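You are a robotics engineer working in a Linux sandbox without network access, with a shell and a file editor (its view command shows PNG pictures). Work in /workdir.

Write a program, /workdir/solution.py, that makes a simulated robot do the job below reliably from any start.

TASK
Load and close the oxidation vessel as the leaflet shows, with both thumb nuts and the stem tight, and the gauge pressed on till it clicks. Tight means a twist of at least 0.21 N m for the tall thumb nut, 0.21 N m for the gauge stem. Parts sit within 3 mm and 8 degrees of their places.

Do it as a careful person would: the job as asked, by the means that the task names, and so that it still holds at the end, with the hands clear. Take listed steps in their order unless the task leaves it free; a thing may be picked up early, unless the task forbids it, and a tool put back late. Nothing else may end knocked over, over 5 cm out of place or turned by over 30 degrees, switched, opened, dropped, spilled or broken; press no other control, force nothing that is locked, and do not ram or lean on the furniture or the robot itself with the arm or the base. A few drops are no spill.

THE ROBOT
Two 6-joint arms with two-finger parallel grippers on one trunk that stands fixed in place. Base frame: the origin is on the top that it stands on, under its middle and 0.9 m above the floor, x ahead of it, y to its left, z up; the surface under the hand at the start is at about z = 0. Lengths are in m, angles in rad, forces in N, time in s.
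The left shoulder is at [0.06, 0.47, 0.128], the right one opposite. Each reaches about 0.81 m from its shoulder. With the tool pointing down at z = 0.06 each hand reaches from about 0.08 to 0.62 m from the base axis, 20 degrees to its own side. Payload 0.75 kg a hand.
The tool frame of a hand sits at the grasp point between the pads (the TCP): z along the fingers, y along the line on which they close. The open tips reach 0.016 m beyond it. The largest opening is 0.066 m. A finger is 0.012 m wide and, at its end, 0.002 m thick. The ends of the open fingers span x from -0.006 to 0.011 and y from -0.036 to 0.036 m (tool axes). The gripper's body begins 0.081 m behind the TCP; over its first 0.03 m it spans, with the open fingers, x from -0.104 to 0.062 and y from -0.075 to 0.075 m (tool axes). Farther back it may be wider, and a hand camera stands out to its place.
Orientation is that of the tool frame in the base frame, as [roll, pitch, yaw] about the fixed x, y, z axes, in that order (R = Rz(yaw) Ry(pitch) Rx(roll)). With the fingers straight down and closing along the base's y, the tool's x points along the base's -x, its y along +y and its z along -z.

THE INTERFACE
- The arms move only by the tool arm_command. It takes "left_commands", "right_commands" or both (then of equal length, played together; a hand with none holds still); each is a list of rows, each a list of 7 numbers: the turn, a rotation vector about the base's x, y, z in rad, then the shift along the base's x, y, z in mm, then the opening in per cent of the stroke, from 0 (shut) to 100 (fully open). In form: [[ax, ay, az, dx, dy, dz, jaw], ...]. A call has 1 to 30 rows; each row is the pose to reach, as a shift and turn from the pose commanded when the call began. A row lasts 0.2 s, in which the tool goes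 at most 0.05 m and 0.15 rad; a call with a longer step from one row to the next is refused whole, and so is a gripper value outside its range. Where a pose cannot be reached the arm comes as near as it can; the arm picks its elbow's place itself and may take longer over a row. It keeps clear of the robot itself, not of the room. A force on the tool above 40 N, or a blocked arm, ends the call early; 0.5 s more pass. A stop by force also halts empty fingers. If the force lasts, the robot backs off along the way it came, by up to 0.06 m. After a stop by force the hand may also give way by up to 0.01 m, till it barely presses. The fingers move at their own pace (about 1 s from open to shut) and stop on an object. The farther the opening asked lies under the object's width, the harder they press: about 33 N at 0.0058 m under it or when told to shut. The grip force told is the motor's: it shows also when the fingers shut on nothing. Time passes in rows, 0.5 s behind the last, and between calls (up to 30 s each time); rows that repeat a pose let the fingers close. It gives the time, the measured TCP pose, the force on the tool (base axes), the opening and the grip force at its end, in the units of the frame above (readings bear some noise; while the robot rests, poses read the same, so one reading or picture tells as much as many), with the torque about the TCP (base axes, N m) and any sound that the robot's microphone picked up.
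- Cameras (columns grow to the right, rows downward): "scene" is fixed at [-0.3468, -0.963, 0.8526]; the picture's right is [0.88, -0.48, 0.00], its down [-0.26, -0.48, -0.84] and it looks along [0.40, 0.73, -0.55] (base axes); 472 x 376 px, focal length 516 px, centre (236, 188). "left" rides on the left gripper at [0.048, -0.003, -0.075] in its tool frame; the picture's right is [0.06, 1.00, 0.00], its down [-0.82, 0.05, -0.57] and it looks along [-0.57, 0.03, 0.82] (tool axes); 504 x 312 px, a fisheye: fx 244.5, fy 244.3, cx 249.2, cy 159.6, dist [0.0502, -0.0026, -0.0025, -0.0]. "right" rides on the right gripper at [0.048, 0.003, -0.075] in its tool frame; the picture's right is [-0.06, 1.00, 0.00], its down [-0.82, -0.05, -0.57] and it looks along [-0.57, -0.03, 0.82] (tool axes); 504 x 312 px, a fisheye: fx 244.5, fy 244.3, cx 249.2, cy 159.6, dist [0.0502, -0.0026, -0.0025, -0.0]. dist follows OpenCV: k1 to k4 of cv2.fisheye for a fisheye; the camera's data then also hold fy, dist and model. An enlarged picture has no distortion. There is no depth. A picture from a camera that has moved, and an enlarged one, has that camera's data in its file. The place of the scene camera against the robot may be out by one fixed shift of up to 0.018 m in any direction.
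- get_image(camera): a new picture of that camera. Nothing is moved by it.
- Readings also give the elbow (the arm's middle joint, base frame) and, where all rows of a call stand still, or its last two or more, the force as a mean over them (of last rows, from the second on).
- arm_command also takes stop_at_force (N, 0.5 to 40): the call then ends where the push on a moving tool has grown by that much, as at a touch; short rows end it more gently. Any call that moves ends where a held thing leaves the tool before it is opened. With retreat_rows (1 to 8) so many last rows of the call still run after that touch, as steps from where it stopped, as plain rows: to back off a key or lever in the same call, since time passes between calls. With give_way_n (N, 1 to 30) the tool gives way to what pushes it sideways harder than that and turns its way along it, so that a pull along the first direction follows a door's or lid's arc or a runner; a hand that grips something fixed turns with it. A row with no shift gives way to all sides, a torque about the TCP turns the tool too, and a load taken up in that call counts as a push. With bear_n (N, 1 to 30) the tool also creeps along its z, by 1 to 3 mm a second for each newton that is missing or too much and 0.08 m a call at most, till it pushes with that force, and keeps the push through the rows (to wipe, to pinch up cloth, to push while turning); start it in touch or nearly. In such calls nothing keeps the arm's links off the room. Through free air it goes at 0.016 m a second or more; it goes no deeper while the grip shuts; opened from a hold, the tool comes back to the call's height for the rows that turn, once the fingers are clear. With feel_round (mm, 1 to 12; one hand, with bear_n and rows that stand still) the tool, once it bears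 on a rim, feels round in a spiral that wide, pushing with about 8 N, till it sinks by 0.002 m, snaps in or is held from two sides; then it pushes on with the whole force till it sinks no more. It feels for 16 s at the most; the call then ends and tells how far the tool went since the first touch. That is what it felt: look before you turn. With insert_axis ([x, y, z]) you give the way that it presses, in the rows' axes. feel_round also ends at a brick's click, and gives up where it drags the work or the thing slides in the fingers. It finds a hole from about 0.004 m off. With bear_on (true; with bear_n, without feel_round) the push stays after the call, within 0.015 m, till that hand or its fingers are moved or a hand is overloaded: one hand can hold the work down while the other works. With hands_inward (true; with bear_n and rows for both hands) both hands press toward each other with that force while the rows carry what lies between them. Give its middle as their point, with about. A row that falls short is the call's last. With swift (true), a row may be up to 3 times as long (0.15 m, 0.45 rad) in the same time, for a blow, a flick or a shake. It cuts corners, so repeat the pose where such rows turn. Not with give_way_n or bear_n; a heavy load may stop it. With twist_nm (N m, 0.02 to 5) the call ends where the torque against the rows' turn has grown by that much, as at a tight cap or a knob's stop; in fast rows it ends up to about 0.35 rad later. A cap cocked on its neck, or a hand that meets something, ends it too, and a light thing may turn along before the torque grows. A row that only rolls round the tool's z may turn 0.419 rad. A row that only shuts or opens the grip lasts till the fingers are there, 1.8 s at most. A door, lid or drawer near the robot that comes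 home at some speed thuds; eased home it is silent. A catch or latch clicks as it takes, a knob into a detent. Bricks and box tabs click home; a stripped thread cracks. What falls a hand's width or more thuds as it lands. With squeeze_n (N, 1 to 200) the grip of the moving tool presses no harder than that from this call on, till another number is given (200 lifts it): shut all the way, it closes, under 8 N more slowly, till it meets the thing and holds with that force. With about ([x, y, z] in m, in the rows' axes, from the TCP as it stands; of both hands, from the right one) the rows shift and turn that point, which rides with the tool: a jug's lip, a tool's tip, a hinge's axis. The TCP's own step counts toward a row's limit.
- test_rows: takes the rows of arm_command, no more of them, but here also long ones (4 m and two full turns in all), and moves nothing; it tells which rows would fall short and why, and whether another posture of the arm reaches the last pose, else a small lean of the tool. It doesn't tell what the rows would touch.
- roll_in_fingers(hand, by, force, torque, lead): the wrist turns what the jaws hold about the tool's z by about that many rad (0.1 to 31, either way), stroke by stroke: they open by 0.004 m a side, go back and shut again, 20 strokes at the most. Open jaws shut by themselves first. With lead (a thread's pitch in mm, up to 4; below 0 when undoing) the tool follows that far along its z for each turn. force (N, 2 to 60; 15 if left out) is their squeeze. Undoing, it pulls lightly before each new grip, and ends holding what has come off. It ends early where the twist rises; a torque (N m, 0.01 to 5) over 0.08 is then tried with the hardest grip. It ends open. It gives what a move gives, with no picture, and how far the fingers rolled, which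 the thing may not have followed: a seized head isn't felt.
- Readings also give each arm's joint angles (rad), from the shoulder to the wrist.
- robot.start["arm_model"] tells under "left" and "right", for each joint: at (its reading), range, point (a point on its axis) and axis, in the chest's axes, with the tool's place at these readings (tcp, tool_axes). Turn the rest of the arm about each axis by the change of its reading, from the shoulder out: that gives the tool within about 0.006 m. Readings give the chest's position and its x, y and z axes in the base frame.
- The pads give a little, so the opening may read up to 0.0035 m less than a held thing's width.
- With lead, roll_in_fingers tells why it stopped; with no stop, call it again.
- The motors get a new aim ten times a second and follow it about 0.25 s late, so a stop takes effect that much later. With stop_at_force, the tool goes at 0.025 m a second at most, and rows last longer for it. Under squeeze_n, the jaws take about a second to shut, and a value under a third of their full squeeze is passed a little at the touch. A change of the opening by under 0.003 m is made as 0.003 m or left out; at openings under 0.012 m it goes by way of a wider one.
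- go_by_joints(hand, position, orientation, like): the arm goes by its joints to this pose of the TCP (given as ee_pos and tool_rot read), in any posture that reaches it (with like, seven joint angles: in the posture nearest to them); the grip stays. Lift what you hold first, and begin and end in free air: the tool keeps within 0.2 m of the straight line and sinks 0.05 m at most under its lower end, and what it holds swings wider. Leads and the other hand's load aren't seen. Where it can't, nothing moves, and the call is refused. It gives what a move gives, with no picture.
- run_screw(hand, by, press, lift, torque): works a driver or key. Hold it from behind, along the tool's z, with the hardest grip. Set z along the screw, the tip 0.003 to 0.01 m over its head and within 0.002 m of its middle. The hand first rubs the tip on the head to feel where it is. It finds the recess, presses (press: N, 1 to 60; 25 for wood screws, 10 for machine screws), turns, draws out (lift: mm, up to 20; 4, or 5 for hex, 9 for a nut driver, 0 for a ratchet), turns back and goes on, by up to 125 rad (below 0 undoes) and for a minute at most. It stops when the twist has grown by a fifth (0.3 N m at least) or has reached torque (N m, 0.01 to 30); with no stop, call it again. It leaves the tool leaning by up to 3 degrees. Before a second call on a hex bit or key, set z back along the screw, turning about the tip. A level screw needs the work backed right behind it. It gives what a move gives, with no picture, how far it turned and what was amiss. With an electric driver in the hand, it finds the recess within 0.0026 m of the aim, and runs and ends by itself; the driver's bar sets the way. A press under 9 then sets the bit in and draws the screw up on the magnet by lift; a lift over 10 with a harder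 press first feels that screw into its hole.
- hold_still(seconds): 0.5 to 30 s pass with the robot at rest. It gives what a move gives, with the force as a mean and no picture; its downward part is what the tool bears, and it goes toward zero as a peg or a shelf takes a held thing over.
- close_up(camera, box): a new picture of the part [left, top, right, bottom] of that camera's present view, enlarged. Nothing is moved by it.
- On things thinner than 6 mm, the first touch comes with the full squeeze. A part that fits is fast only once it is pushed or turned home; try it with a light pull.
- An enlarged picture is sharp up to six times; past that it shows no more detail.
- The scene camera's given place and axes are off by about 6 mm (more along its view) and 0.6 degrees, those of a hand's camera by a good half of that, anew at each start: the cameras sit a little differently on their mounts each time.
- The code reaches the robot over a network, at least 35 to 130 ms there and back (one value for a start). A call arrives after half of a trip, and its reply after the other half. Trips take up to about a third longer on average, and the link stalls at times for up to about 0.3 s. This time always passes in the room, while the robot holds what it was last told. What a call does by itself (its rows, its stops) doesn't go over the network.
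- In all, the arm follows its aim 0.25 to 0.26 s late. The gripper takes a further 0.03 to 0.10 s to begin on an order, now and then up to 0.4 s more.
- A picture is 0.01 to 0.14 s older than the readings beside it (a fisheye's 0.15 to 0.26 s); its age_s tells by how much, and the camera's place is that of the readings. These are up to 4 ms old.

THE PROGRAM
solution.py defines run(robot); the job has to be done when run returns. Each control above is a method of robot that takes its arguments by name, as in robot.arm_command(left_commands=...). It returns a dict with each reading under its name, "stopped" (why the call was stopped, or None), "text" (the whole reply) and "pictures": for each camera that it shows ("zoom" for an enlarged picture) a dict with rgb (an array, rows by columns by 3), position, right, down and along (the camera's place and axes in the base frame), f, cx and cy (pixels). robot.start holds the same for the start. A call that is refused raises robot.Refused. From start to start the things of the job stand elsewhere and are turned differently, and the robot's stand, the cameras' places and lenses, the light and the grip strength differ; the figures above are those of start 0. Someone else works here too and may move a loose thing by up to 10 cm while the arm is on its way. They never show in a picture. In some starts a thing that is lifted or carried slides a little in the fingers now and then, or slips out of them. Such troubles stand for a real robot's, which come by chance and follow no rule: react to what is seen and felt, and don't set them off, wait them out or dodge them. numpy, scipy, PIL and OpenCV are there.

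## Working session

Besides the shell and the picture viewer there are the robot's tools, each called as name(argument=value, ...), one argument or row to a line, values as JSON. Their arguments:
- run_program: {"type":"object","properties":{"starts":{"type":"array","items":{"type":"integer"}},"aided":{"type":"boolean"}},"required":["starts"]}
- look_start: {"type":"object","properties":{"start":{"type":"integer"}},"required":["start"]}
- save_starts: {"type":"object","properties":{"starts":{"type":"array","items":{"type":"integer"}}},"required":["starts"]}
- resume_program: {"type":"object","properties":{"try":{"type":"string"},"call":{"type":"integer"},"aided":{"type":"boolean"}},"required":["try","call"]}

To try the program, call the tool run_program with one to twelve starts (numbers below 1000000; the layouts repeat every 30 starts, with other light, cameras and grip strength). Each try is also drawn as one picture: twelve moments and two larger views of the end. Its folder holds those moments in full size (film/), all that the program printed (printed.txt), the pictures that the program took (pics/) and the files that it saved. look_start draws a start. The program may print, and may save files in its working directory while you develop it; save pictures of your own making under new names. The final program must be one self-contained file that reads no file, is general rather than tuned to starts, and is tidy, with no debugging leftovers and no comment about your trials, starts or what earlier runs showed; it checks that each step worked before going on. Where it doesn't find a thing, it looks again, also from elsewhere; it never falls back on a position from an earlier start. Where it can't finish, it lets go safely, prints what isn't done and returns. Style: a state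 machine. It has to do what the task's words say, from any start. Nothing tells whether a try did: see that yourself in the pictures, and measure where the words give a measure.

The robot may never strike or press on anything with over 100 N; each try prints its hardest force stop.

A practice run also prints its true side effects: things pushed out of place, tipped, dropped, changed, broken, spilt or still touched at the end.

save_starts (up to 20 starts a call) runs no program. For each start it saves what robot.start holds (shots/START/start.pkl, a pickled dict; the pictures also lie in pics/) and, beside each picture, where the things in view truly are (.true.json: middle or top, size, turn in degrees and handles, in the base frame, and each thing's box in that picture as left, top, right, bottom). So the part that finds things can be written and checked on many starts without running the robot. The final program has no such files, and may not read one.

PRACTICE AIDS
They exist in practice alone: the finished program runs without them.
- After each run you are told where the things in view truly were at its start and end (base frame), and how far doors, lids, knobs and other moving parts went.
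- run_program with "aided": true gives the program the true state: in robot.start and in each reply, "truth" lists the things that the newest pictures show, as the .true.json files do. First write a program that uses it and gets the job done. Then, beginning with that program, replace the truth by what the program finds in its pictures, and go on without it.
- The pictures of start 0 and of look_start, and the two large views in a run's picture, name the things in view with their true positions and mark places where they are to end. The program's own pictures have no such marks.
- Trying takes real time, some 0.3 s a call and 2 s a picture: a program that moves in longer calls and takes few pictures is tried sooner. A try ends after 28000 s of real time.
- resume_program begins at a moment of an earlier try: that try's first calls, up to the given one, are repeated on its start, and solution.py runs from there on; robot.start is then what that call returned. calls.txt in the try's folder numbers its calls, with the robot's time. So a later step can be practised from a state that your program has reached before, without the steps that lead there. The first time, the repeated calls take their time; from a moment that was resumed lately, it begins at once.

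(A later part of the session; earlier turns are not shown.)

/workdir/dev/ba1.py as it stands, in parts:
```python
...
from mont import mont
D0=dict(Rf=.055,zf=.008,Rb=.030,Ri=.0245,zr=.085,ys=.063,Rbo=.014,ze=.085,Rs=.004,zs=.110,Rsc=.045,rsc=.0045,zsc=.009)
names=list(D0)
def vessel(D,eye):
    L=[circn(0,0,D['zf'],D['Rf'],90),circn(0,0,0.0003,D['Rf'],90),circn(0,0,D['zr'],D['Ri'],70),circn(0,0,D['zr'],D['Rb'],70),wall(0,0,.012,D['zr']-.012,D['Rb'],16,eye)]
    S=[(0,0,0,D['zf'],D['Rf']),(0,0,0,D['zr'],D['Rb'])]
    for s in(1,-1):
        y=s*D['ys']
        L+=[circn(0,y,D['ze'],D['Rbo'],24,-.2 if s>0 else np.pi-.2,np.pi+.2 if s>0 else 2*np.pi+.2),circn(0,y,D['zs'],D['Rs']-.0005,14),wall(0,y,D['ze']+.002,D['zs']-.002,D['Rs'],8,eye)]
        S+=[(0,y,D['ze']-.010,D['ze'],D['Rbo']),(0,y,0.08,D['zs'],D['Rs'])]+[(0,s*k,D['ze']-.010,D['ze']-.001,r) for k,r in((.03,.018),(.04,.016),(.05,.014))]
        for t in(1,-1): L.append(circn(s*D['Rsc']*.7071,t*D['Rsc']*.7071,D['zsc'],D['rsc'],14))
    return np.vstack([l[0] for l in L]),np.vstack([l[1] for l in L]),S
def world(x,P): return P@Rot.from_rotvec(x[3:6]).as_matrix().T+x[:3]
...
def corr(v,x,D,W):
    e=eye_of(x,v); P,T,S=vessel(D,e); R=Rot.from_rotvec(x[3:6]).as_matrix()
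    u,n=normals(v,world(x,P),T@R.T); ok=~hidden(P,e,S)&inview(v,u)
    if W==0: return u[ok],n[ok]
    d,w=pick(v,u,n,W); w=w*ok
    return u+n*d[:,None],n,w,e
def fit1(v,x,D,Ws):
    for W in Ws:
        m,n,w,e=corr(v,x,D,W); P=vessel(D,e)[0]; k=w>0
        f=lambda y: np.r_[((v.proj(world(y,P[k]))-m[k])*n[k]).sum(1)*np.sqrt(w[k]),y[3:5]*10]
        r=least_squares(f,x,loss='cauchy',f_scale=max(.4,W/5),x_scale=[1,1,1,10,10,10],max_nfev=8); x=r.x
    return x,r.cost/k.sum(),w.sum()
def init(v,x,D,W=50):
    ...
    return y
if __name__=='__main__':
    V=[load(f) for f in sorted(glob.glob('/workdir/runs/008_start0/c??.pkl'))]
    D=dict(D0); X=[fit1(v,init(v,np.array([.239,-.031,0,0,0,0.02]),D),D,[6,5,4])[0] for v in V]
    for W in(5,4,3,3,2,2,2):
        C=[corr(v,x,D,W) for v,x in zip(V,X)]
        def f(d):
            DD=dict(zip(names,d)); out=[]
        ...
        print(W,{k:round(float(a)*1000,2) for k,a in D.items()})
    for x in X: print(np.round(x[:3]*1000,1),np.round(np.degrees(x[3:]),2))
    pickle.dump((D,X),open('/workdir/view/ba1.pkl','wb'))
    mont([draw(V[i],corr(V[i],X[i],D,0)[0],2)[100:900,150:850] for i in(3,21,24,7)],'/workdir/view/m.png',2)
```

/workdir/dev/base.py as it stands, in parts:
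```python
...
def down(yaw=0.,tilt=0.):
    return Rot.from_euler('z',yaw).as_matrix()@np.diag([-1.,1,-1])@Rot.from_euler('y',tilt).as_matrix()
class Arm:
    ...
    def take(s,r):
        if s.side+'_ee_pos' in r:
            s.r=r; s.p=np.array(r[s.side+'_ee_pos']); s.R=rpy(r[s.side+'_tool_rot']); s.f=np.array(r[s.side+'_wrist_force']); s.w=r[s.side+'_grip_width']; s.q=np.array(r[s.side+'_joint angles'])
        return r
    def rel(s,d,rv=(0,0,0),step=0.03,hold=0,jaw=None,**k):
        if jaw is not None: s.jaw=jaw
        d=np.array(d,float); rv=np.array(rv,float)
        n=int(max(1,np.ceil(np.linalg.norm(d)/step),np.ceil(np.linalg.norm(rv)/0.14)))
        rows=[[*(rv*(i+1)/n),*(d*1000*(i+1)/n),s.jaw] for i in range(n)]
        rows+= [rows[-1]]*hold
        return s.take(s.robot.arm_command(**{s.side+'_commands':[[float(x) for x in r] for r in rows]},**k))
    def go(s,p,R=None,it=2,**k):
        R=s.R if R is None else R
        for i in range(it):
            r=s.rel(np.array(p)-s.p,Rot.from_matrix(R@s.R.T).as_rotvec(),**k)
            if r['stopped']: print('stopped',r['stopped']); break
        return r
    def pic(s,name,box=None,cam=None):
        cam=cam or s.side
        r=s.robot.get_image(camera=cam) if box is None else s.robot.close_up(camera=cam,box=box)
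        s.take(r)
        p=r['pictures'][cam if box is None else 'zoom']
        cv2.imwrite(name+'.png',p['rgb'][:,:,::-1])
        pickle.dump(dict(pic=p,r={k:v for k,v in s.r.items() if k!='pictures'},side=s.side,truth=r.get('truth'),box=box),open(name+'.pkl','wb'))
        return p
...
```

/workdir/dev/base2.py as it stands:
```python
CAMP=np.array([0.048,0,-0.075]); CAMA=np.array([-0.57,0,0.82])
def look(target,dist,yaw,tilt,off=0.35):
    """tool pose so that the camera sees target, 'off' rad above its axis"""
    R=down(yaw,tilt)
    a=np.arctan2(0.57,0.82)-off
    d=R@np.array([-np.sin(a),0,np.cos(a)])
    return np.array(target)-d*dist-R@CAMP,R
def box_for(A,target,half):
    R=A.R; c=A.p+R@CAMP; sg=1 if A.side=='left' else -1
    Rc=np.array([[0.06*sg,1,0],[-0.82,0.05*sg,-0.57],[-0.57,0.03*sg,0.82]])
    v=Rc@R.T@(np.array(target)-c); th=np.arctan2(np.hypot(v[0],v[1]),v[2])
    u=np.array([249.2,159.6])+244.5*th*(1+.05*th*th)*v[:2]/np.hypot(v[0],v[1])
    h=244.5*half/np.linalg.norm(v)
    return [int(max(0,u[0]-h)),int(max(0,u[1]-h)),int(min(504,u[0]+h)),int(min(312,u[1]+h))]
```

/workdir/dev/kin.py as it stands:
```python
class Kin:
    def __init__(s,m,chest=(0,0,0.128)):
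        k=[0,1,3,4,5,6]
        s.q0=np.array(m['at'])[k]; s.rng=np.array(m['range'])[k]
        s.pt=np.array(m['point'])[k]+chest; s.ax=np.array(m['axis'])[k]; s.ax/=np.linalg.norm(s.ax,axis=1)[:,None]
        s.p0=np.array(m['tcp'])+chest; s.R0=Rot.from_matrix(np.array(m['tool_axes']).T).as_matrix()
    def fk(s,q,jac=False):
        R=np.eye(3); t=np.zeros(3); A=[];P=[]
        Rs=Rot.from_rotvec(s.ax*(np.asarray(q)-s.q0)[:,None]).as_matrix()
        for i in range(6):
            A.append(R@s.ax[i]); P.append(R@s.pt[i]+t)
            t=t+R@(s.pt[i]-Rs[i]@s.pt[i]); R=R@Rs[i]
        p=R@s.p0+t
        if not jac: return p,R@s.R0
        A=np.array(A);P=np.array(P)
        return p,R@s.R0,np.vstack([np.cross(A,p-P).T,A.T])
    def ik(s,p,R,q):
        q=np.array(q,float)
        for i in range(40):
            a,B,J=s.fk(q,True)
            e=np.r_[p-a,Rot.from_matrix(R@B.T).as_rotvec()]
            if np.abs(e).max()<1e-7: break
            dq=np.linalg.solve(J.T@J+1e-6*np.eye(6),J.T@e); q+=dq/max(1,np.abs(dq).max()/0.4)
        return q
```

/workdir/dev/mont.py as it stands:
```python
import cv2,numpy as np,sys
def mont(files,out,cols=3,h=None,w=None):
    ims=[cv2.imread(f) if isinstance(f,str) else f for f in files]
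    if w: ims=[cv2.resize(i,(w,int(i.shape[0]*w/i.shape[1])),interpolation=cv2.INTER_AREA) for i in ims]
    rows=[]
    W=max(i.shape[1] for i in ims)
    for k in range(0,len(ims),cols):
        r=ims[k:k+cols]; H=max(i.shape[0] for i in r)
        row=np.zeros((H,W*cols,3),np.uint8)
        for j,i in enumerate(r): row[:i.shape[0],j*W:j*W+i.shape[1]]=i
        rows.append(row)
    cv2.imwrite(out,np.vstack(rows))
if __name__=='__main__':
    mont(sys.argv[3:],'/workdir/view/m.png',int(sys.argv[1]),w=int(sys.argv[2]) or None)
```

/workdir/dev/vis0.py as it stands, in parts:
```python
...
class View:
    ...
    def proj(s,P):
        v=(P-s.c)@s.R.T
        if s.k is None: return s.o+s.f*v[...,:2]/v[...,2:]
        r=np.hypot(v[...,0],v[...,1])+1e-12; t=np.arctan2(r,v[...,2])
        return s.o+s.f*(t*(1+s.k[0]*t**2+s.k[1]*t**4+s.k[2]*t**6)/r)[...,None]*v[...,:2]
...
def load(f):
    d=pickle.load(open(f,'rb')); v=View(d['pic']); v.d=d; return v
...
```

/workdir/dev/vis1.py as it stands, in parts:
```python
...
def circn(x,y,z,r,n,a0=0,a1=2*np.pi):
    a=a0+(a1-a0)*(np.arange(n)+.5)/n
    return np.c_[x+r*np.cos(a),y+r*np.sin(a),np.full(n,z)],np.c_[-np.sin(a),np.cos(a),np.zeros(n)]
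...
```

View /workdir/view/m.png

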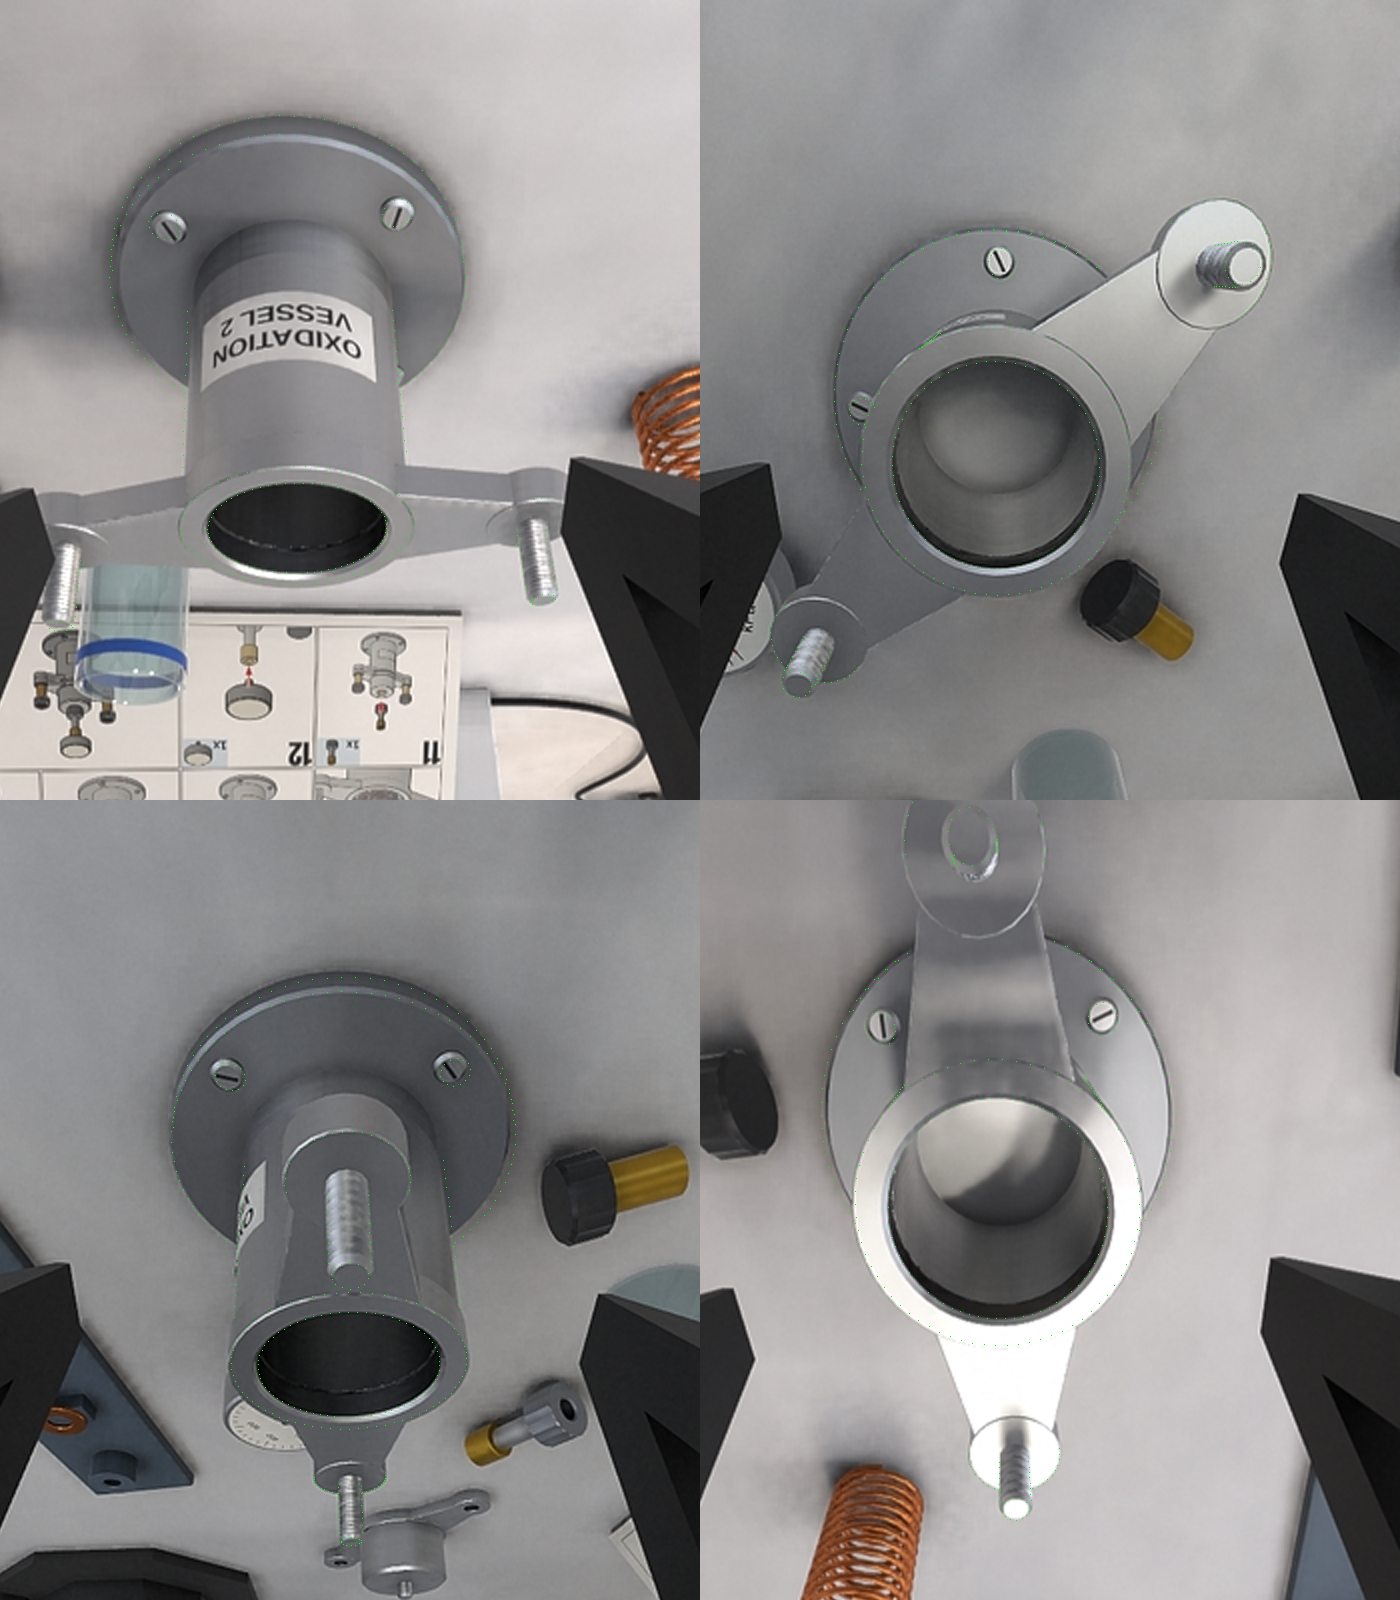

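```bash
cd /workdir/dev; python3 - <<'EOF'
s=open('ba1.py').read()
s=s.replace("D0=dict(Rf=.055,zf=.008,Rb=.030,Ri=.0245,zr=.085,ys=.063,Rbo=.014,ze=.085,Rs=.004,zs=.110,Rsc=.045,rsc=.0045,zsc=.009)",
"D0=dict(Rf=.053,Rf0=.053,zf=.007,Rb=.031,Rw=.029,Ri=.024,zi=.085,zr=.086,ys=.063,Rbo=.012,ze=.087,Rs=.0038,zs=.110,Rsc=.044,rsc=.0041,zsc=.0084)")
s=s.replace("circn(0,0,0.0003,D['Rf'],90),circn(0,0,D['zr'],D['Ri'],70)","circn(0,0,0.0003,D['Rf0'],45),circn(0,0,D['zi'],D['Ri'],70)").replace("D['zr']-.012,D['Rb'],16","D['zr']-.015,D['Rw'],16").replace("(0,0,0,D['zr'],D['Rb'])]","(0,0,0,D['zi']-.001,D['Rw']),(0,0,D['zr']-.011,D['zi']-.001,D['Rb'])]")
s=s.replace("""    D=dict(D0); X=[fit1(v,init(v,np.array([.239,-.031,0,0,0,0.02]),D),D,[6,5,4])[0] for v in V]
    for W in(5,4,3,3,2,2,2):
""","""    D=dict(D0); X=[fit1(v,init(v,np.array([.239,-.031,0,0,0,0.02]),D),D,[6,5,4])[0] for v in V]
    for W in(3,3,2,2,2,2,2):
        if W==3 : X=[multi(v,x,D) for v,x in zip(V,X)]
""")
s=s.replace("if __name__","""def score(v,x,D):
    m,n,w,e=corr(v,x,D,2); P=vessel(D,e)[0]; r=((v.proj(world(x,P))-m)*n).sum(1)
    return (w*np.exp(-r*r/.5)).sum()
def multi(v,x,D):
    out=[]
    for dz in(-.012,-.006,0,.006,.012):
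        y=x.copy(); a=x[:3]+[0,0,.08]-v.c; y[:3]+=dz*a/np.linalg.norm(a)
        y=fit1(v,y,D,[5,4,3,2,2])[0]; out.append((score(v,y,D),y))
    return max(out,key=lambda o:o[0])[1]
if __name__""")
s=s.replace("for x in X: print(np.round(x[:3]*1000,1),np.round(np.degrees(x[3:]),2))","for v,x in zip(V,X): print(np.round(x[:3]*1000,1),np.round(np.degrees(x[3:]),2),round(score(v,x,D)),np.round(v.d['r'][v.d['side']+'_joint angles'],2))")
s=s.replace("for i in(3,21,24,7)","for i in(0,1,15,16)").replace("[100:900,150:850]","[200:750,150:850]")
open('ba1.py','w').write(s)
EOF
time python3 ba1.py
```

```text
3 {'Rf': 52.7, 'Rf0': 52.72, 'zf': 6.71, 'Rb': 31.19, 'Rw': 29.46, 'Ri': 24.05, 'zi': 85.22, 'zr': 86.36, 'ys': 63.0, 'Rbo': 11.94, 'ze': 86.72, 'Rs': 3.82, 'zs': 109.54, 'Rsc': 43.78, 'rsc': 3.96, 'zsc': 8.26}
3 {'Rf': 52.52, 'Rf0': 52.61, 'zf': 6.42, 'Rb': 31.25, 'Rw': 30.01, 'Ri': 24.06, 'zi': 85.57, 'zr': 86.79, 'ys': 62.96, 'Rbo': 11.93, 'ze': 86.84, 'Rs': 3.81, 'zs': 109.59, 'Rsc': 43.65, 'rsc': 3.94, 'zsc': 8.15}
2 {'Rf': 52.43, 'Rf0': 52.54, 'zf': 6.18, 'Rb': 31.24, 'Rw': 30.18, 'Ri': 24.02, 'zi': 85.84, 'zr': 87.1, 'ys': 62.85, 'Rbo': 11.95, 'ze': 87.07, 'Rs': 3.83, 'zs': 109.76, 'Rsc': 43.58, 'rsc': 4.0, 'zsc': 8.06}
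2 {'Rf': 52.39, 'Rf0': 52.5, 'zf': 6.13, 'Rb': 31.22, 'Rw': 30.26, 'Ri': 23.99, 'zi': 86.05, 'zr': 87.32, 'ys': 62.77, 'Rbo': 11.95, 'ze': 87.26, 'Rs': 3.84, 'zs': 109.84, 'Rsc': 43.55, 'rsc': 4.04, 'zsc': 8.13}
2 {'Rf': 52.36, 'Rf0': 52.47, 'zf': 6.21, 'Rb': 31.2, 'Rw': 30.27, 'Ri': 23.97, 'zi': 86.22, 'zr': 87.49, 'ys': 62.72, 'Rbo': 11.94, 'ze': 87.43, 'Rs': 3.84, 'zs': 109.94, 'Rsc': 43.54, 'rsc': 4.06, 'zsc': 8.27}
2 {'Rf': 52.33, 'Rf0': 52.43, 'zf': 6.32, 'Rb': 31.18, 'Rw': 30.27, 'Ri': 23.95, 'zi': 86.37, 'zr': 87.63, 'ys': 62.67, 'Rbo': 11.93, 'ze': 87.57, 'Rs': 3.84, 'zs': 110.04, 'Rsc': 43.52, 'rsc': 4.07, 'zsc': 8.43}
2 {'Rf': 52.29, 'Rf0': 52.4, 'zf': 6.46, 'Rb': 31.16, 'Rw': 30.26, 'Ri': 23.93, 'zi': 86.5, 'zr': 87.76, 'ys': 62.64, 'Rbo': 11.92, 'ze': 87.7, 'Rs': 3.84, 'zs': 110.17, 'Rsc': 43.5, 'rsc': 4.08, 'zsc': 8.6}
[243.4 -36.7   3.1] [-0.67 -2.19 -0.67] 160 [ 1.24  0.42  0.    1.14 -0.    1.59  1.23]
[241.2 -38.8   1.6] [-1.13 -0.71 -0.55] 198 [1.06 0.58 0.   0.86 0.26 1.82 1.13]
[241.6 -34.3   4.5] [-0.02 -1.55 -0.36] 199 [ 1.44  0.35  0.    1.32 -0.29  1.44  1.44]
[240.5 -31.4   5.2] [ 0.69 -0.78 -0.19] 225 [ 1.64  0.34  0.    1.46 -0.61  1.4   1.76]
[243.3 -33.9   3.1] [ 0.01 -0.58 -0.17] 237 [ 1.47 -0.1   0.    2.07 -0.52  0.76  0.99]
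[247.9 -37.2   2. ] [-0.19 -1.79 -0.27] 200 [1.22 0.37 0.   1.2  0.   1.57 0.42]
[245.2 -37.9   3. ] [-0.91 -1.01 -0.9 ] 198 [1.15 0.87 0.   0.36 0.12 2.16 0.4 ]
[250.6 -34.8   1.4] [-0.15 -1.61 -0.56] 212 [ 1.17  0.4   0.    1.18  0.01  1.58 -0.42]
[250.  -31.2   1.2] [-0.76 -0.51 -0.55] 208 [ 1.16  0.4   0.    1.13  0.03  1.61 -1.25]
[245.6 -36.1  -1.7] [-0.84 -0.35  0.15] 227 [ 1.   -0.04  0.    1.94  0.35  0.86 -0.78]
[243.7 -36.9   2.9] [-0.93 -2.16 -0.63] 168 [ 1.23  0.43  0.    1.11 -0.02  1.63  1.23]
[239.  -32.7   3.1] [-0.53 -0.8  -0.6 ] 197 [ 1.24  0.49  0.    1.01 -0.02  1.65  2.04]
[245.  -36.4   3.6] [-0.19 -1.91 -1.03] 183 [1.29 0.51 0.   0.66 0.02 1.98 1.32]
[248.  -34.6   2.9] [ 0.27 -0.92 -0.46] 228 [ 1.46 -0.47  0.    2.18 -0.3   0.91  0.57]
[241.1 -36.2   3.6] [-0.76 -1.17 -0.32] 166 [ 1.23  0.42  0.    1.23 -0.02  1.5   1.22]
[230.3 -31.6   0.6] [-0.99  1.74  1.13] 185 [ 1.26  0.58  0.    0.88 -0.    1.69  1.25]
[232.4 -31.5   5.9] [-0.43  2.    0.5 ] 196 [1.09 0.92 0.   0.28 0.29 2.07 1.23]
[228.8 -27.6  -3.6] [-0.54  2.38  0.94] 201 [ 1.45  0.51  0.    1.08 -0.29  1.54  1.44]
[231.2 -23.8  -8.1] [-0.28  2.91  1.94] 224 [ 1.63  0.48  0.    1.25 -0.61  1.47  1.7 ]
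[233.1 -23.   -5.4] [-0.09  3.01  2.33] 282 [ 1.47  0.01  0.    1.92 -0.49  0.78  0.96]
[228.3 -29.7   1.4] [-0.73  2.89  1.44] 198 [1.24 0.53 0.   0.93 0.   1.68 0.45]
[232.5 -33.8   6.1] [-1.99  1.68  0.66] 210 [1.2  0.88 0.   0.32 0.07 2.08 0.44]
[230.6 -28.8   2.4] [-0.57  2.63  1.65] 196 [ 1.2   0.57  0.    0.91  0.02  1.69 -0.39]
[231.  -30.2   1.7] [-1.14  3.15  1.28] 206 [ 1.19  0.57  0.    0.84  0.03  1.72 -1.22]
[236.5 -29.4   4.4] [-0.91  2.75  2.25] 274 [ 1.06  0.06  0.    1.82  0.31  0.86 -0.7 ]
[230.  -31.5   0.2] [-0.88  1.69  0.99] 202 [ 1.26  0.62  0.    0.79 -0.03  1.77  1.26]
[231.  -31.7   0.3] [-0.19  2.05  1.36] 205 [ 1.27  0.7   0.    0.65 -0.02  1.8   2.06]
[230.9 -32.6   0.4] [-0.44  1.43 -0.29] 197 [1.3  0.8  0.   0.25 0.   2.09 1.63]
[230.8 -23.4  -5.6] [-0.03  3.33  2.25] 275 [ 1.47 -0.33  0.    2.08 -0.31  0.89  0.59]
[231.3 -31.3   0.8] [-0.97  1.69  1.39] 183 [ 1.25  0.58  0.    0.95 -0.02  1.61  1.24]
real	0m31.457s
user	0m32.778s
sys	0m1.051s
```

View /workdir/view/m.png

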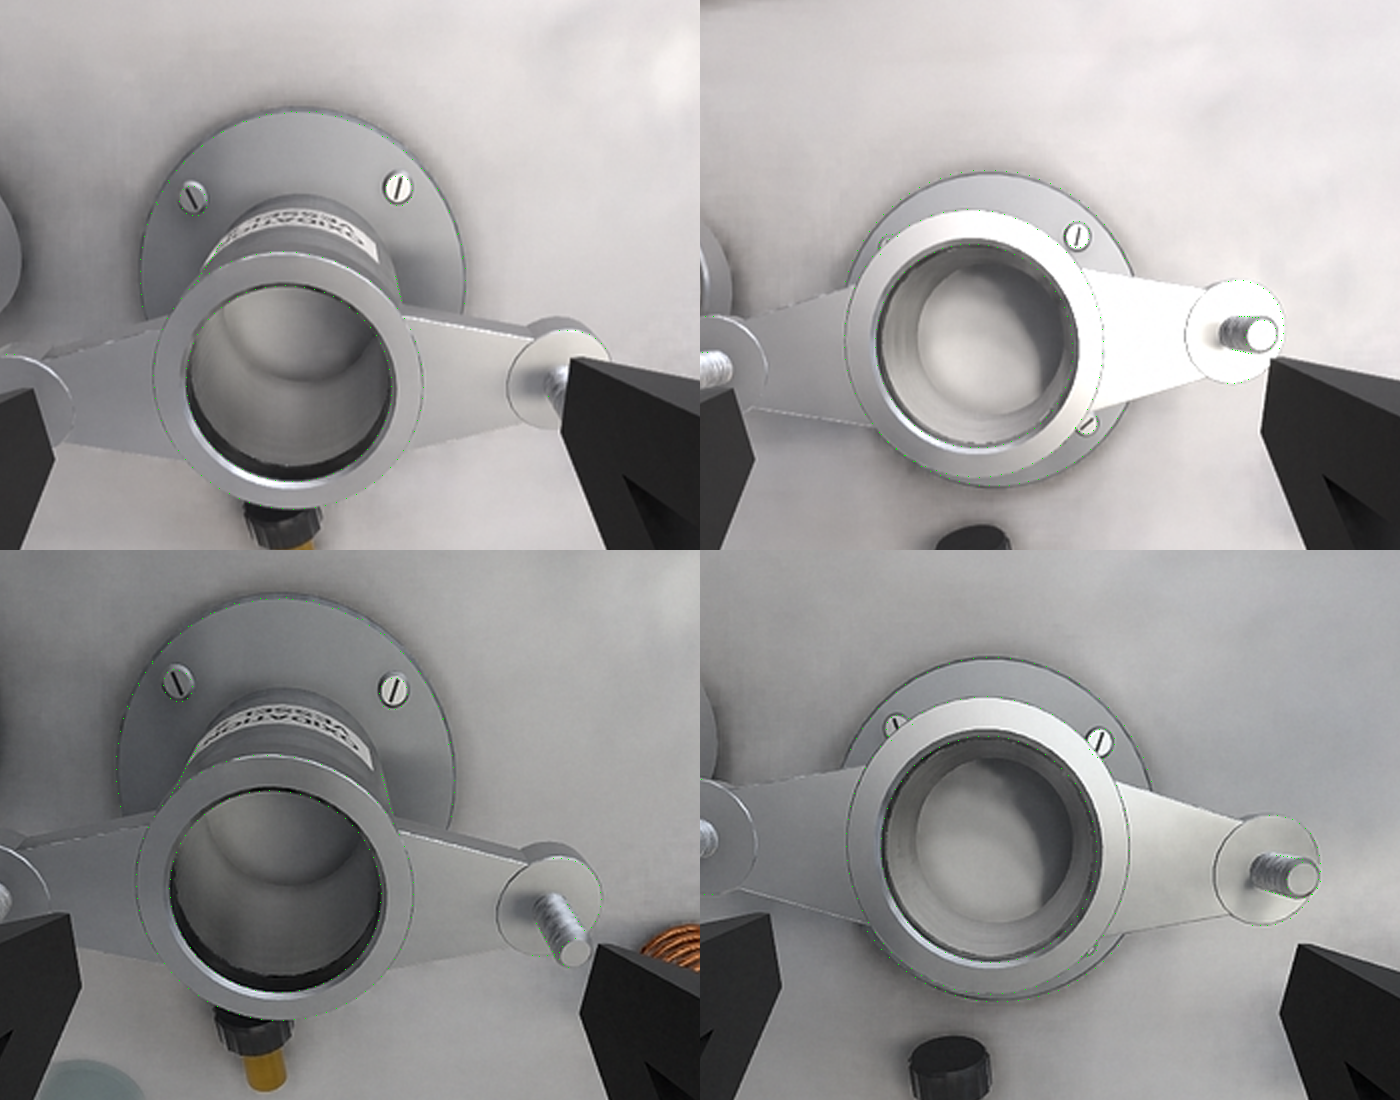

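```bash
cd /workdir/dev; cat > ba2.py <<'EOF'
from ba1 import *
D,X=pickle.load(open('/workdir/view/ba1.pkl','rb'))
V=[load(f) for f in sorted(glob.glob('/workdir/runs/008_start0/c??.pkl'))]
k=.062/D['ys']; D={a:b*k for a,b in D.items()}
X=[np.r_[v.c+(x[:3]-v.c)*k,x[3:]] for v,x in zip(V,X)]
def joint(V,X,D,free,W,model=vessel):
    H=0;b=0;Z=[]
    for v,x in zip(V,X):
        m,n,w,e=corr(v,x,D,W); k=w>0
        g=lambda y,DD:((v.proj(world(y,model(DD,e)[0][k]))-m[k])*n[k]).sum(1)
        r=g(x,D); sw=np.sqrt(w[k]/(1+(r/(W/4))**2))
        J=np.array([(g(x+1e-6*np.eye(6)[i],D)-r)/1e-6 for i in range(6)]).T*sw[:,None]
        K=np.array([(g(x,{**D,a:D[a]+1e-6})-r)/1e-6 for a in free]).T*sw[:,None]
        P=np.linalg.pinv(J); Kp=K-J@(P@K); H=H+Kp.T@Kp; b=b+Kp.T@(r*sw); Z.append((P@(r*sw),P@K))
    d=-np.linalg.solve(H+1e5*np.eye(len(free)),b)
    return [x-z[0]-z[1]@d for x,z in zip(X,Z)],{**D,**{a:D[a]+dd for a,dd in zip(free,d)}}
for i in range(40):
    X,D=joint(V,X,D,[a for a in names if a!='ys'],2)
    if i%13==0: print({k:round(float(a)*1000,2) for k,a in D.items()})
out={0:X}
for st,p in((1,(.255,0)),(7,(.30,.06))):
    V=[load(f) for f in sorted(glob.glob(f'/workdir/runs/008_start{st}/c??.pkl'))]
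    best=max(((score(V[0],x,D),x) for yaw in np.arange(-.5,.51,.1) for x in [multi(V[0],fit1(V[0],init(V[0],np.array([*p,0,0,0,yaw]),D,120),D,[6,4])[0],D)]),key=lambda a:a[0])
    print(st,best); x0=best[1].copy(); x0[2:5]=0
    out[st]=[multi(v,fit1(v,init(v,x0,D,60),D,[6,5,4])[0],D) for v in V]
    print([round(score(v,x,D)) for v,x in zip(V,out[st])])
pickle.dump((D,out),open('/workdir/view/ba2.pkl','wb'))
EOF
time python3 ba2.py
cat > em1.py <<'EOF'
from ba1 import *
exec(open('kin.py').read())
D,out=pickle.load(open('/workdir/view/ba2.pkl','rb'))
for st,X in out.items():
    V=[load(f) for f in sorted(glob.glob(f'/workdir/runs/008_start{st}/c??.pkl'))]
    S=pickle.load(open(f'/workdir/runs/008_start{st}/start.pkl','rb'))
    data=[]
    for v,x in zip(V,X):
        s=v.d['side']; r=v.d['r']; K=Kin(S['arm_model'][s]); q=np.array(r[s+'_joint angles'])[[0,1,3,4,5,6]]
        if score(v,x,D)<120: continue
        data.append((s,q,K.fk(q,True),x,v))
    def res(p,mode):
        o=[]
        for s,q,(tp,tR,J),x,v in data:
            a=p[3:][(s=='left')*16:][:16]
            G=J[2]*10
            dq=a[:6]+np.array([0,a[12]*G[1]/4,a[13]*G[2]/3,a[14]*G[3],a[15]*G[4],0])*(mode>0)
            tw=J@dq; w=tw[3:]+tR@a[9:12]; c=x[:3]+Rot.from_rotvec(x[3:]).apply([0,0,.09])
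            d=tw[:3]+np.cross(tw[3:],c-tp)+tR@a[6:9]+np.cross(tR@a[9:12],c-v.c)
            o.append(np.r_[(c+d-[p[0],p[1],.09])*1000,np.degrees((Rot.from_rotvec(w)*Rot.from_rotvec(x[3:])).as_rotvec()-[0,0,p[2]])*3])
        pr=np.tile(np.r_[[1/.04]*6,[1/.003]*3,[1/.006]*3,[1/.05]*4],2)*p[3:]
        return np.r_[np.ravel(o),pr]
    for mode in(0,1):
        r=least_squares(res,np.r_[X[0][:2],X[0][5],np.zeros(32)],args=(mode,),loss='soft_l1'); o=r.fun[:-32].reshape(-1,6)/[1,1,1,3,3,3]
        print(st,mode,len(data),'rms',np.sqrt((o**2).mean(0)).round(2),'max',np.abs(o).max(0).round(1),r.x[:3])
        for a in r.x[3:].reshape(2,16): print('    ',np.degrees(a[:6]).round(1),(a[6:9]*1000).round(1),np.degrees(a[9:]).round(1))
    if st==0: print(o.round(1))
EOF
python3 em1.py
```

```text
{'Rf': 51.78, 'Rf0': 51.85, 'zf': 6.82, 'Rb': 30.84, 'Rw': 29.97, 'Ri': 23.69, 'zi': 86.21, 'zr': 87.45, 'ys': 62.0, 'Rbo': 11.8, 'ze': 87.4, 'Rs': 3.8, 'zs': 109.64, 'Rsc': 43.08, 'rsc': 4.05, 'zsc': 8.96}
{'Rf': 51.79, 'Rf0': 51.75, 'zf': 7.2, 'Rb': 30.85, 'Rw': 29.99, 'Ri': 23.68, 'zi': 86.73, 'zr': 87.95, 'ys': 62.0, 'Rbo': 11.78, 'ze': 87.91, 'Rs': 3.8, 'zs': 110.11, 'Rsc': 43.1, 'rsc': 4.07, 'zsc': 9.37}
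{'Rf': 51.76, 'Rf0': 51.72, 'zf': 7.19, 'Rb': 30.85, 'Rw': 29.98, 'Ri': 23.67, 'zi': 86.7, 'zr': 87.91, 'ys': 62.0, 'Rbo': 11.76, 'ze': 87.86, 'Rs': 3.8, 'zs': 110.05, 'Rsc': 43.08, 'rsc': 4.08, 'zsc': 9.39}
{'Rf': 51.78, 'Rf0': 51.74, 'zf': 7.19, 'Rb': 30.87, 'Rw': 29.99, 'Ri': 23.68, 'zi': 86.71, 'zr': 87.92, 'ys': 62.0, 'Rbo': 11.78, 'ze': 87.87, 'Rs': 3.8, 'zs': 110.09, 'Rsc': 43.09, 'rsc': 4.08, 'zsc': 9.37}
1 (np.float64(198.775618828251), array([ 0.2352, -0.0368,  0.0024, -0.0069,  0.034 ,  0.0251]))
[199, 190, 222, 228, 232, 194, 186, 171, 207, 238, 195, 190, 190, 244, 168, 146, 175, 195, 183, 223, 154, 155, 171, 165, 228, 159, 156, 173, 205, 116]
7 (np.float64(128.11519551409708), array([ 0.3459,  0.0742,  0.0014, -0.0032, -0.0506, -0.0016]))
[129, 143, 200, 175, 195, 182, 179, 169, 181, 189, 106, 102, 108, 214, 97, 154, 150, 208, 193, 234, 198, 194, 195, 164, 254, 159, 193, 193, 258, 163]
0 0 30 rms [0.29 0.46 0.73 0.33 0.41 0.2 ] max [0.7 1.5 3.1 1.  0.7 0.6] [ 0.241  -0.0292  0.0004]
     [-0.5  0.   0.   1.4 -0.2 -1. ] [-4.4  4.3  3.3] [-0.   0.2 -0.1 -0.   0.  -0.   0. ]
     [ 0.8  0.2 -0.4 -2.6  0.  -0.8] [-3.7  0.5  2.5] [-0.1  0.4  0.   0.   0.   0.   0. ]
0 1 30 rms [0.32 0.46 0.7  0.33 0.4  0.2 ] max [0.8 1.4 2.9 0.9 0.7 0.6] [ 0.2415 -0.0292 -0.    ]
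     [-0.5  0.7  0.5  1.4 -0.3 -1. ] [-4.3  4.3  2.6] [-0.   0.2 -0.1  0.6  0.4  0.1 -0. ]
     [ 0.7  1.1  0.2 -2.6 -0.1 -0.8] [-3.7  0.6  1.6] [-0.1  0.4  0.   0.6  0.5  0.2  0. ]
[[-0.1 -0.   0.1 -0.1 -0.7 -0.2]
 [-0.  -0.6 -0.1  0.   0.7  0. ]
 [-0.5  0.1  0.4 -0.  -0.2  0.1]
 [ 0.4 -0.   0.2  0.1  0.5  0.1]
 [-0.   0.1  0.2 -0.2  0.3 -0.1]
 [ 0.4 -0.2 -0.7  0.3 -0.4  0.2]
 [ 0.1 -0.4  0.  -0.3  0.5  0. ]
 [ 0.1 -0.1 -0.9  0.4 -0.3 -0.1]
 [ 0.   0.3 -0.5 -0.2  0.6 -0. ]
 [-0.1 -0.  -0.1 -0.1  0.2  0. ]
 [ 0.1  0.1 -0.2 -0.2 -0.6 -0. ]
 [-0.   0.1  0.6  0.2  0.5  0. ]
 [ 0.1  1.1  0.7  0.3 -0.6 -0. ]
 [-0.2 -0.3  0.1  0.1 -0.1 -0.1]
 [-0.2  0.1  0.5 -0.1  0.2  0.1]
 [-0.2  0.2 -0.4 -0.2 -0.4 -0.2]
 [ 0.   0.1  0.4  0.4  0.3 -0.1]
 [-0.5  0.3  0.5  0.   0.  -0.5]
 [ 0.8 -0.   0.7  0.1  0.4  0.1]
 [-0.7 -1.   0.2  0.6  0.3 -0.1]
 [-0.2  0.5  0.   0.4  0.5  0.2]
 [ 0.2 -1.4  2.9 -0.9 -0.2 -0. ]
 [-0.1  0.4 -0.7 -0.4  0.   0.3]
 [ 0.3  0.4 -0.7 -0.2  0.3  0.1]
 [ 0.8 -0.3  0.6  0.4  0.1  0.1]
 [-0.3  0.4 -0.7 -0.1 -0.4 -0.1]
 [-0.  -0.  -0.3  0.3 -0.1  0.4]
 [-0.1 -0.8  0.1  0.  -0.4 -0.6]
 [ 0.1  0.1  0.3  0.7  0.4  0.3]
 [ 0.1  0.2 -0.4 -0.1 -0.4 -0.1]]
1 0 29 rms [0.39 0.35 0.64 0.41 0.35 0.3 ] max [0.9 1.  2.5 0.9 0.7 0.9] [ 0.2402 -0.0298  0.0098]
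     [ 0.5 -0.2  0.1 -1.  -0.9  1.4] [0.1 2.2 3.5] [-0.1 -0.3  0.   0.   0.   0.  -0. ]
     [-0.7 -0.  -0.2  1.4  0.8 -1.1] [ 0.6  3.6 -3.1] [-0.2  0.1 -0.   0.   0.   0.   0. ]
1 1 29 rms [0.48 0.32 0.59 0.36 0.33 0.3 ] max [1.2 1.  2.2 0.7 0.7 0.9] [ 0.2397 -0.0289  0.0108]
     [ 0.6  0.4  0.2 -1.  -1.   1.5] [0.1 2.3 3. ] [-0.1 -0.3  0.   0.4  0.2  0.1 -0.1]
     [-0.7 -0.2  0.1  1.4  0.7 -1. ] [ 0.8  3.6 -3.9] [-0.2  0.1 -0.  -0.  -0.1  0.2  0.5]
7 0 26 rms [0.53 0.43 1.1  0.42 0.52 0.27] max [1.2 1.6 5.1 1.2 1.2 0.8] [ 0.3425  0.0706 -0.0102]
     [-1.4 -0.1  0.1  2.5  0.7 -0.2] [-3.4 -0.8  1.6] [-0.4 -0.2  0.   0.   0.  -0.  -0. ]
     [ 1.4  0.1 -0.3 -3.2 -1.2  3.2] [ 1.8  0.3 -0.3] [-0.  0. -0.  0.  0.  0.  0.]
7 1 26 rms [0.58 0.44 0.93 0.41 0.46 0.25] max [1.2 1.5 4.1 1.2 1.1 0.8] [ 0.3426  0.0708 -0.0104]
     [-1.4  1.2  1.1  2.6  0.4 -0.1] [-3.1 -0.9 -0. ] [-0.3 -0.1  0.   0.9  0.7  0.4  0.1]
     [ 1.4 -0.6 -1.3 -3.2 -1.2  3.1] [ 1.7  0.3 -0.7] [-0.   0.1 -0.  -0.6 -1.1  0.   0.5]
real	0m49.414s
user	0m49.392s
sys	0m0.204s
```

```bash
cd /workdir
cat dev/base.py dev/kin.py dev/base2.py > solution.py; cat >> solution.py <<'EOF'
def run(robot):
    arms={s:Arm(robot,s) for s in('left','right')}
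    pickle.dump({k:v for k,v in robot.start.items()},open('start.pkl','wb'))
    L,A=arms['left'],arms['right']
    T={}
    for t in robot.start['truth']: T.setdefault(t['name'],[]).append(t)
    L.go([0.25,0.38,0.28],down(),it=1); A.take(L.r)
    for side,names in(('right',['steel vessel head','copper gasket','tall thumb nut','gauge stem','pressure gauge']),('left',['glass liner','copper coil','white liner cover','hold-down spring','black seal ring','steel washer'])):
        A=arms[side]; sg=1 if side=='left' else -1
        A.take(arms['right'].r)
        for nm in names:
            for k,t in enumerate(T.get(nm,[])[:1]):
                c=np.array(t['centre']); half=max(t['size'])*0.6+0.014
                y0=np.arctan2(c[1]-0.47*sg,c[0]-0.06)
                for j,(dist,yaw,tilt) in enumerate([(.19,y0,0.3),(.2,y0+.7,-.4),(.23,y0,-0.7),(.2,y0-.7,-.4)]):
                    p,R=look(c,dist+(0.03 if t['size'][2]>.07 else 0),yaw,tilt,0.3)
                    if j==0: A.go(np.r_[(A.p[:2]+p[:2])/2,0.2],None,it=1,step=0.045)
                    A.go(p,R,it=1,step=0.04,hold=2)
                    A.pic('%s%d'%(nm.split()[-1],j),box_for(A,c,half))
        A.go(np.r_[A.p[:2],0.2],None,it=1)
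        A.go([0.3,0.38*sg,0.2],down(),it=1)
        for j in(100,60,20,0):
            A.rel([0,0,0],jaw=j,hold=2); A.pic('%s_f%d'%(side,j),[140,20,360,240])
            if j in(100,20): A.pic('%s_g%d'%(side,j))
        A.rel([0,0,0],jaw=100)
    L,A=arms['left'],arms['right']; A.take(L.r)
    L.go([0.3,0.1,0.22],down(),it=1); A.take(L.r)
    for j,yaw in enumerate((1.57,0.8)):
        p,R=look([0.3,0.1,0.28],0.33,yaw,-1.2,0.3); A.go(p,R,it=1,hold=2); A.pic('hand%d'%j,box_for(A,[0.3,0.1,0.28],0.13))
EOF
```

```text
(no output)
```

run_program(
  starts=[7,3],
  aided=true,
)

```text
start 7: the program ran to its end; ended at 151 s after 131 calls; force stops 0; side effects: none; picture: runs/009_start7/film.png
truly, at the start (base frame, m): glass liner middle [0.54, 0.223, 0.042], turned -28.0 degrees; copper coil middle [0.346, 0.366, 0.037], turned 0.0 degrees; white liner cover middle [0.367, 0.28, 0.009], turned -92.0 degrees; hold-down spring middle [0.339, 0.194, 0.008], turned 78.0 degrees; black seal ring middle [0.191, 0.32, 0.018], turned -71.0 degrees; steel vessel head middle [0.336, -0.196, 0.025], turned 101.0 degrees; steel washer middle [0.213, 0.254, 0.017], turned -71.0 degrees; steel washer middle [0.23, 0.207, 0.017], turned -71.0 degrees; copper gasket middle [0.136, -0.121, 0.017], turned -113.0 degrees; tall thumb nut middle [0.356, -0.042, 0.012], turned -143.0 degrees; tall thumb nut middle [0.229, 0.085, 0.014], turned 153.0 degrees; gauge stem middle [0.415, 0.091, 0.012], turned -91.0 degrees; pressure gauge middle [0.066, -0.222, 0.02], turned 68.0 degrees; peg board middle [0.141, -0.11, 0.011], turned -113.0 degrees; rib board middle [0.21, 0.264, 0.008], turned -71.0 degrees; leaflet middle [0.664, -0.066, 0.133], turned -92.0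 degrees
truly, at the end (base frame, m): glass liner middle [0.54, 0.223, 0.042], turned -28.0 degrees; copper coil middle [0.346, 0.366, 0.037], turned 0.0 degrees; white liner cover middle [0.367, 0.28, 0.009], turned -92.0 degrees; hold-down spring middle [0.339, 0.194, 0.008], turned 78.0 degrees; black seal ring middle [0.191, 0.32, 0.018], turned -71.0 degrees; steel vessel head middle [0.336, -0.196, 0.025], turned 101.0 degrees; steel washer middle [0.213, 0.254, 0.017], turned -71.0 degrees; steel washer middle [0.23, 0.207, 0.017], turned -71.0 degrees; copper gasket middle [0.136, -0.121, 0.017], turned -113.0 degrees; tall thumb nut middle [0.356, -0.042, 0.012], turned -143.0 degrees; tall thumb nut middle [0.229, 0.085, 0.014], turned 153.0 degrees; gauge stem middle [0.415, 0.091, 0.012], turned -91.0 degrees; rib board middle [0.21, 0.264, 0.008], turned -71.0 degrees; peg board middle [0.141, -0.11, 0.011], turned -113.0 degrees; leaflet middle [0.664, -0.066, 0.133], turned -92.0 degrees

start 3: the program ran to its end; ended at 168 s after 131 calls; force stops 0; side effects: none; picture: runs/009_start3/film.png
truly, at the start (base frame, m): glass liner middle [0.413, 0.06, 0.042], turned 66.0 degrees; copper coil middle [0.4, 0.187, 0.037], turned -177.0 degrees; white liner cover middle [0.325, 0.331, 0.009], turned -154.0 degrees; hold-down spring middle [0.531, 0.032, 0.008], turned -159.0 degrees; black seal ring middle [0.17, 0.19, 0.018], turned -76.0 degrees; steel vessel head middle [0.417, -0.286, 0.025], turned 1.0 degrees; steel washer middle [0.188, 0.122, 0.017], turned -76.0 degrees; steel washer middle [0.2, 0.073, 0.017], turned -76.0 degrees; copper gasket middle [0.204, -0.163, 0.017], turned -122.0 degrees; tall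 thumb nut middle [0.428, -0.203, 0.012], turned 27.0 degrees; tall thumb nut middle [0.461, -0.094, 0.014], turned -47.0 degrees; gauge stem middle [0.361, -0.166, 0.012], turned -104.0 degrees; pressure gauge middle [0.098, -0.218, 0.02], turned 24.0 degrees; peg board middle [0.21, -0.153, 0.011], turned -122.0 degrees; rib board middle [0.185, 0.131, 0.008], turned -76.0 degrees; leaflet middle [0.625, -0.235, 0.133], turned -93.0 degrees
truly, at the end (base frame, m): glass liner middle [0.4, 0.085, 0.042], turned 68.0 degrees; copper coil middle [0.4, 0.187, 0.037], turned -177.0 degrees; white liner cover middle [0.325, 0.331, 0.009], turned -154.0 degrees; hold-down spring middle [0.531, 0.032, 0.008], turned -159.0 degrees; black seal ring middle [0.17, 0.19, 0.018], turned -76.0 degrees; steel vessel head middle [0.417, -0.286, 0.025], turned 1.0 degrees; steel washer middle [0.188, 0.122, 0.017], turned -76.0 degrees; steel washer middle [0.2, 0.073, 0.017], turned -76.0 degrees; copper gasket middle [0.204, -0.163, 0.017], turned -122.0 degrees; tall thumb nut middle [0.428, -0.203, 0.012], turned 27.0 degrees; tall thumb nut middle [0.461, -0.094, 0.014], turned -47.0 degrees; gauge stem middle [0.361, -0.166, 0.012], turned -104.0 degrees; pressure gauge middle [0.098, -0.218, 0.02], turned 24.0 degrees; rib board middle [0.185, 0.131, 0.008], turned -76.0 degrees; peg board middle [0.21, -0.153, 0.011], turned -122.0 degrees
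```

```bash
cd /workdir/runs/009_start7; python3 ../../dev/mont.py 4 400 head?.png gasket?.png nut?.png stem?.png gauge?.png; cp ../../view/m.png ../../view/m2.png;  python3 ../../dev/mont.py 4 400 liner[02].png coil[02].png cover[02].png spring[02].png ring[02].png washer[02].png right_f100.png right_f20.png hand?.png
```

```text
(no output)
```

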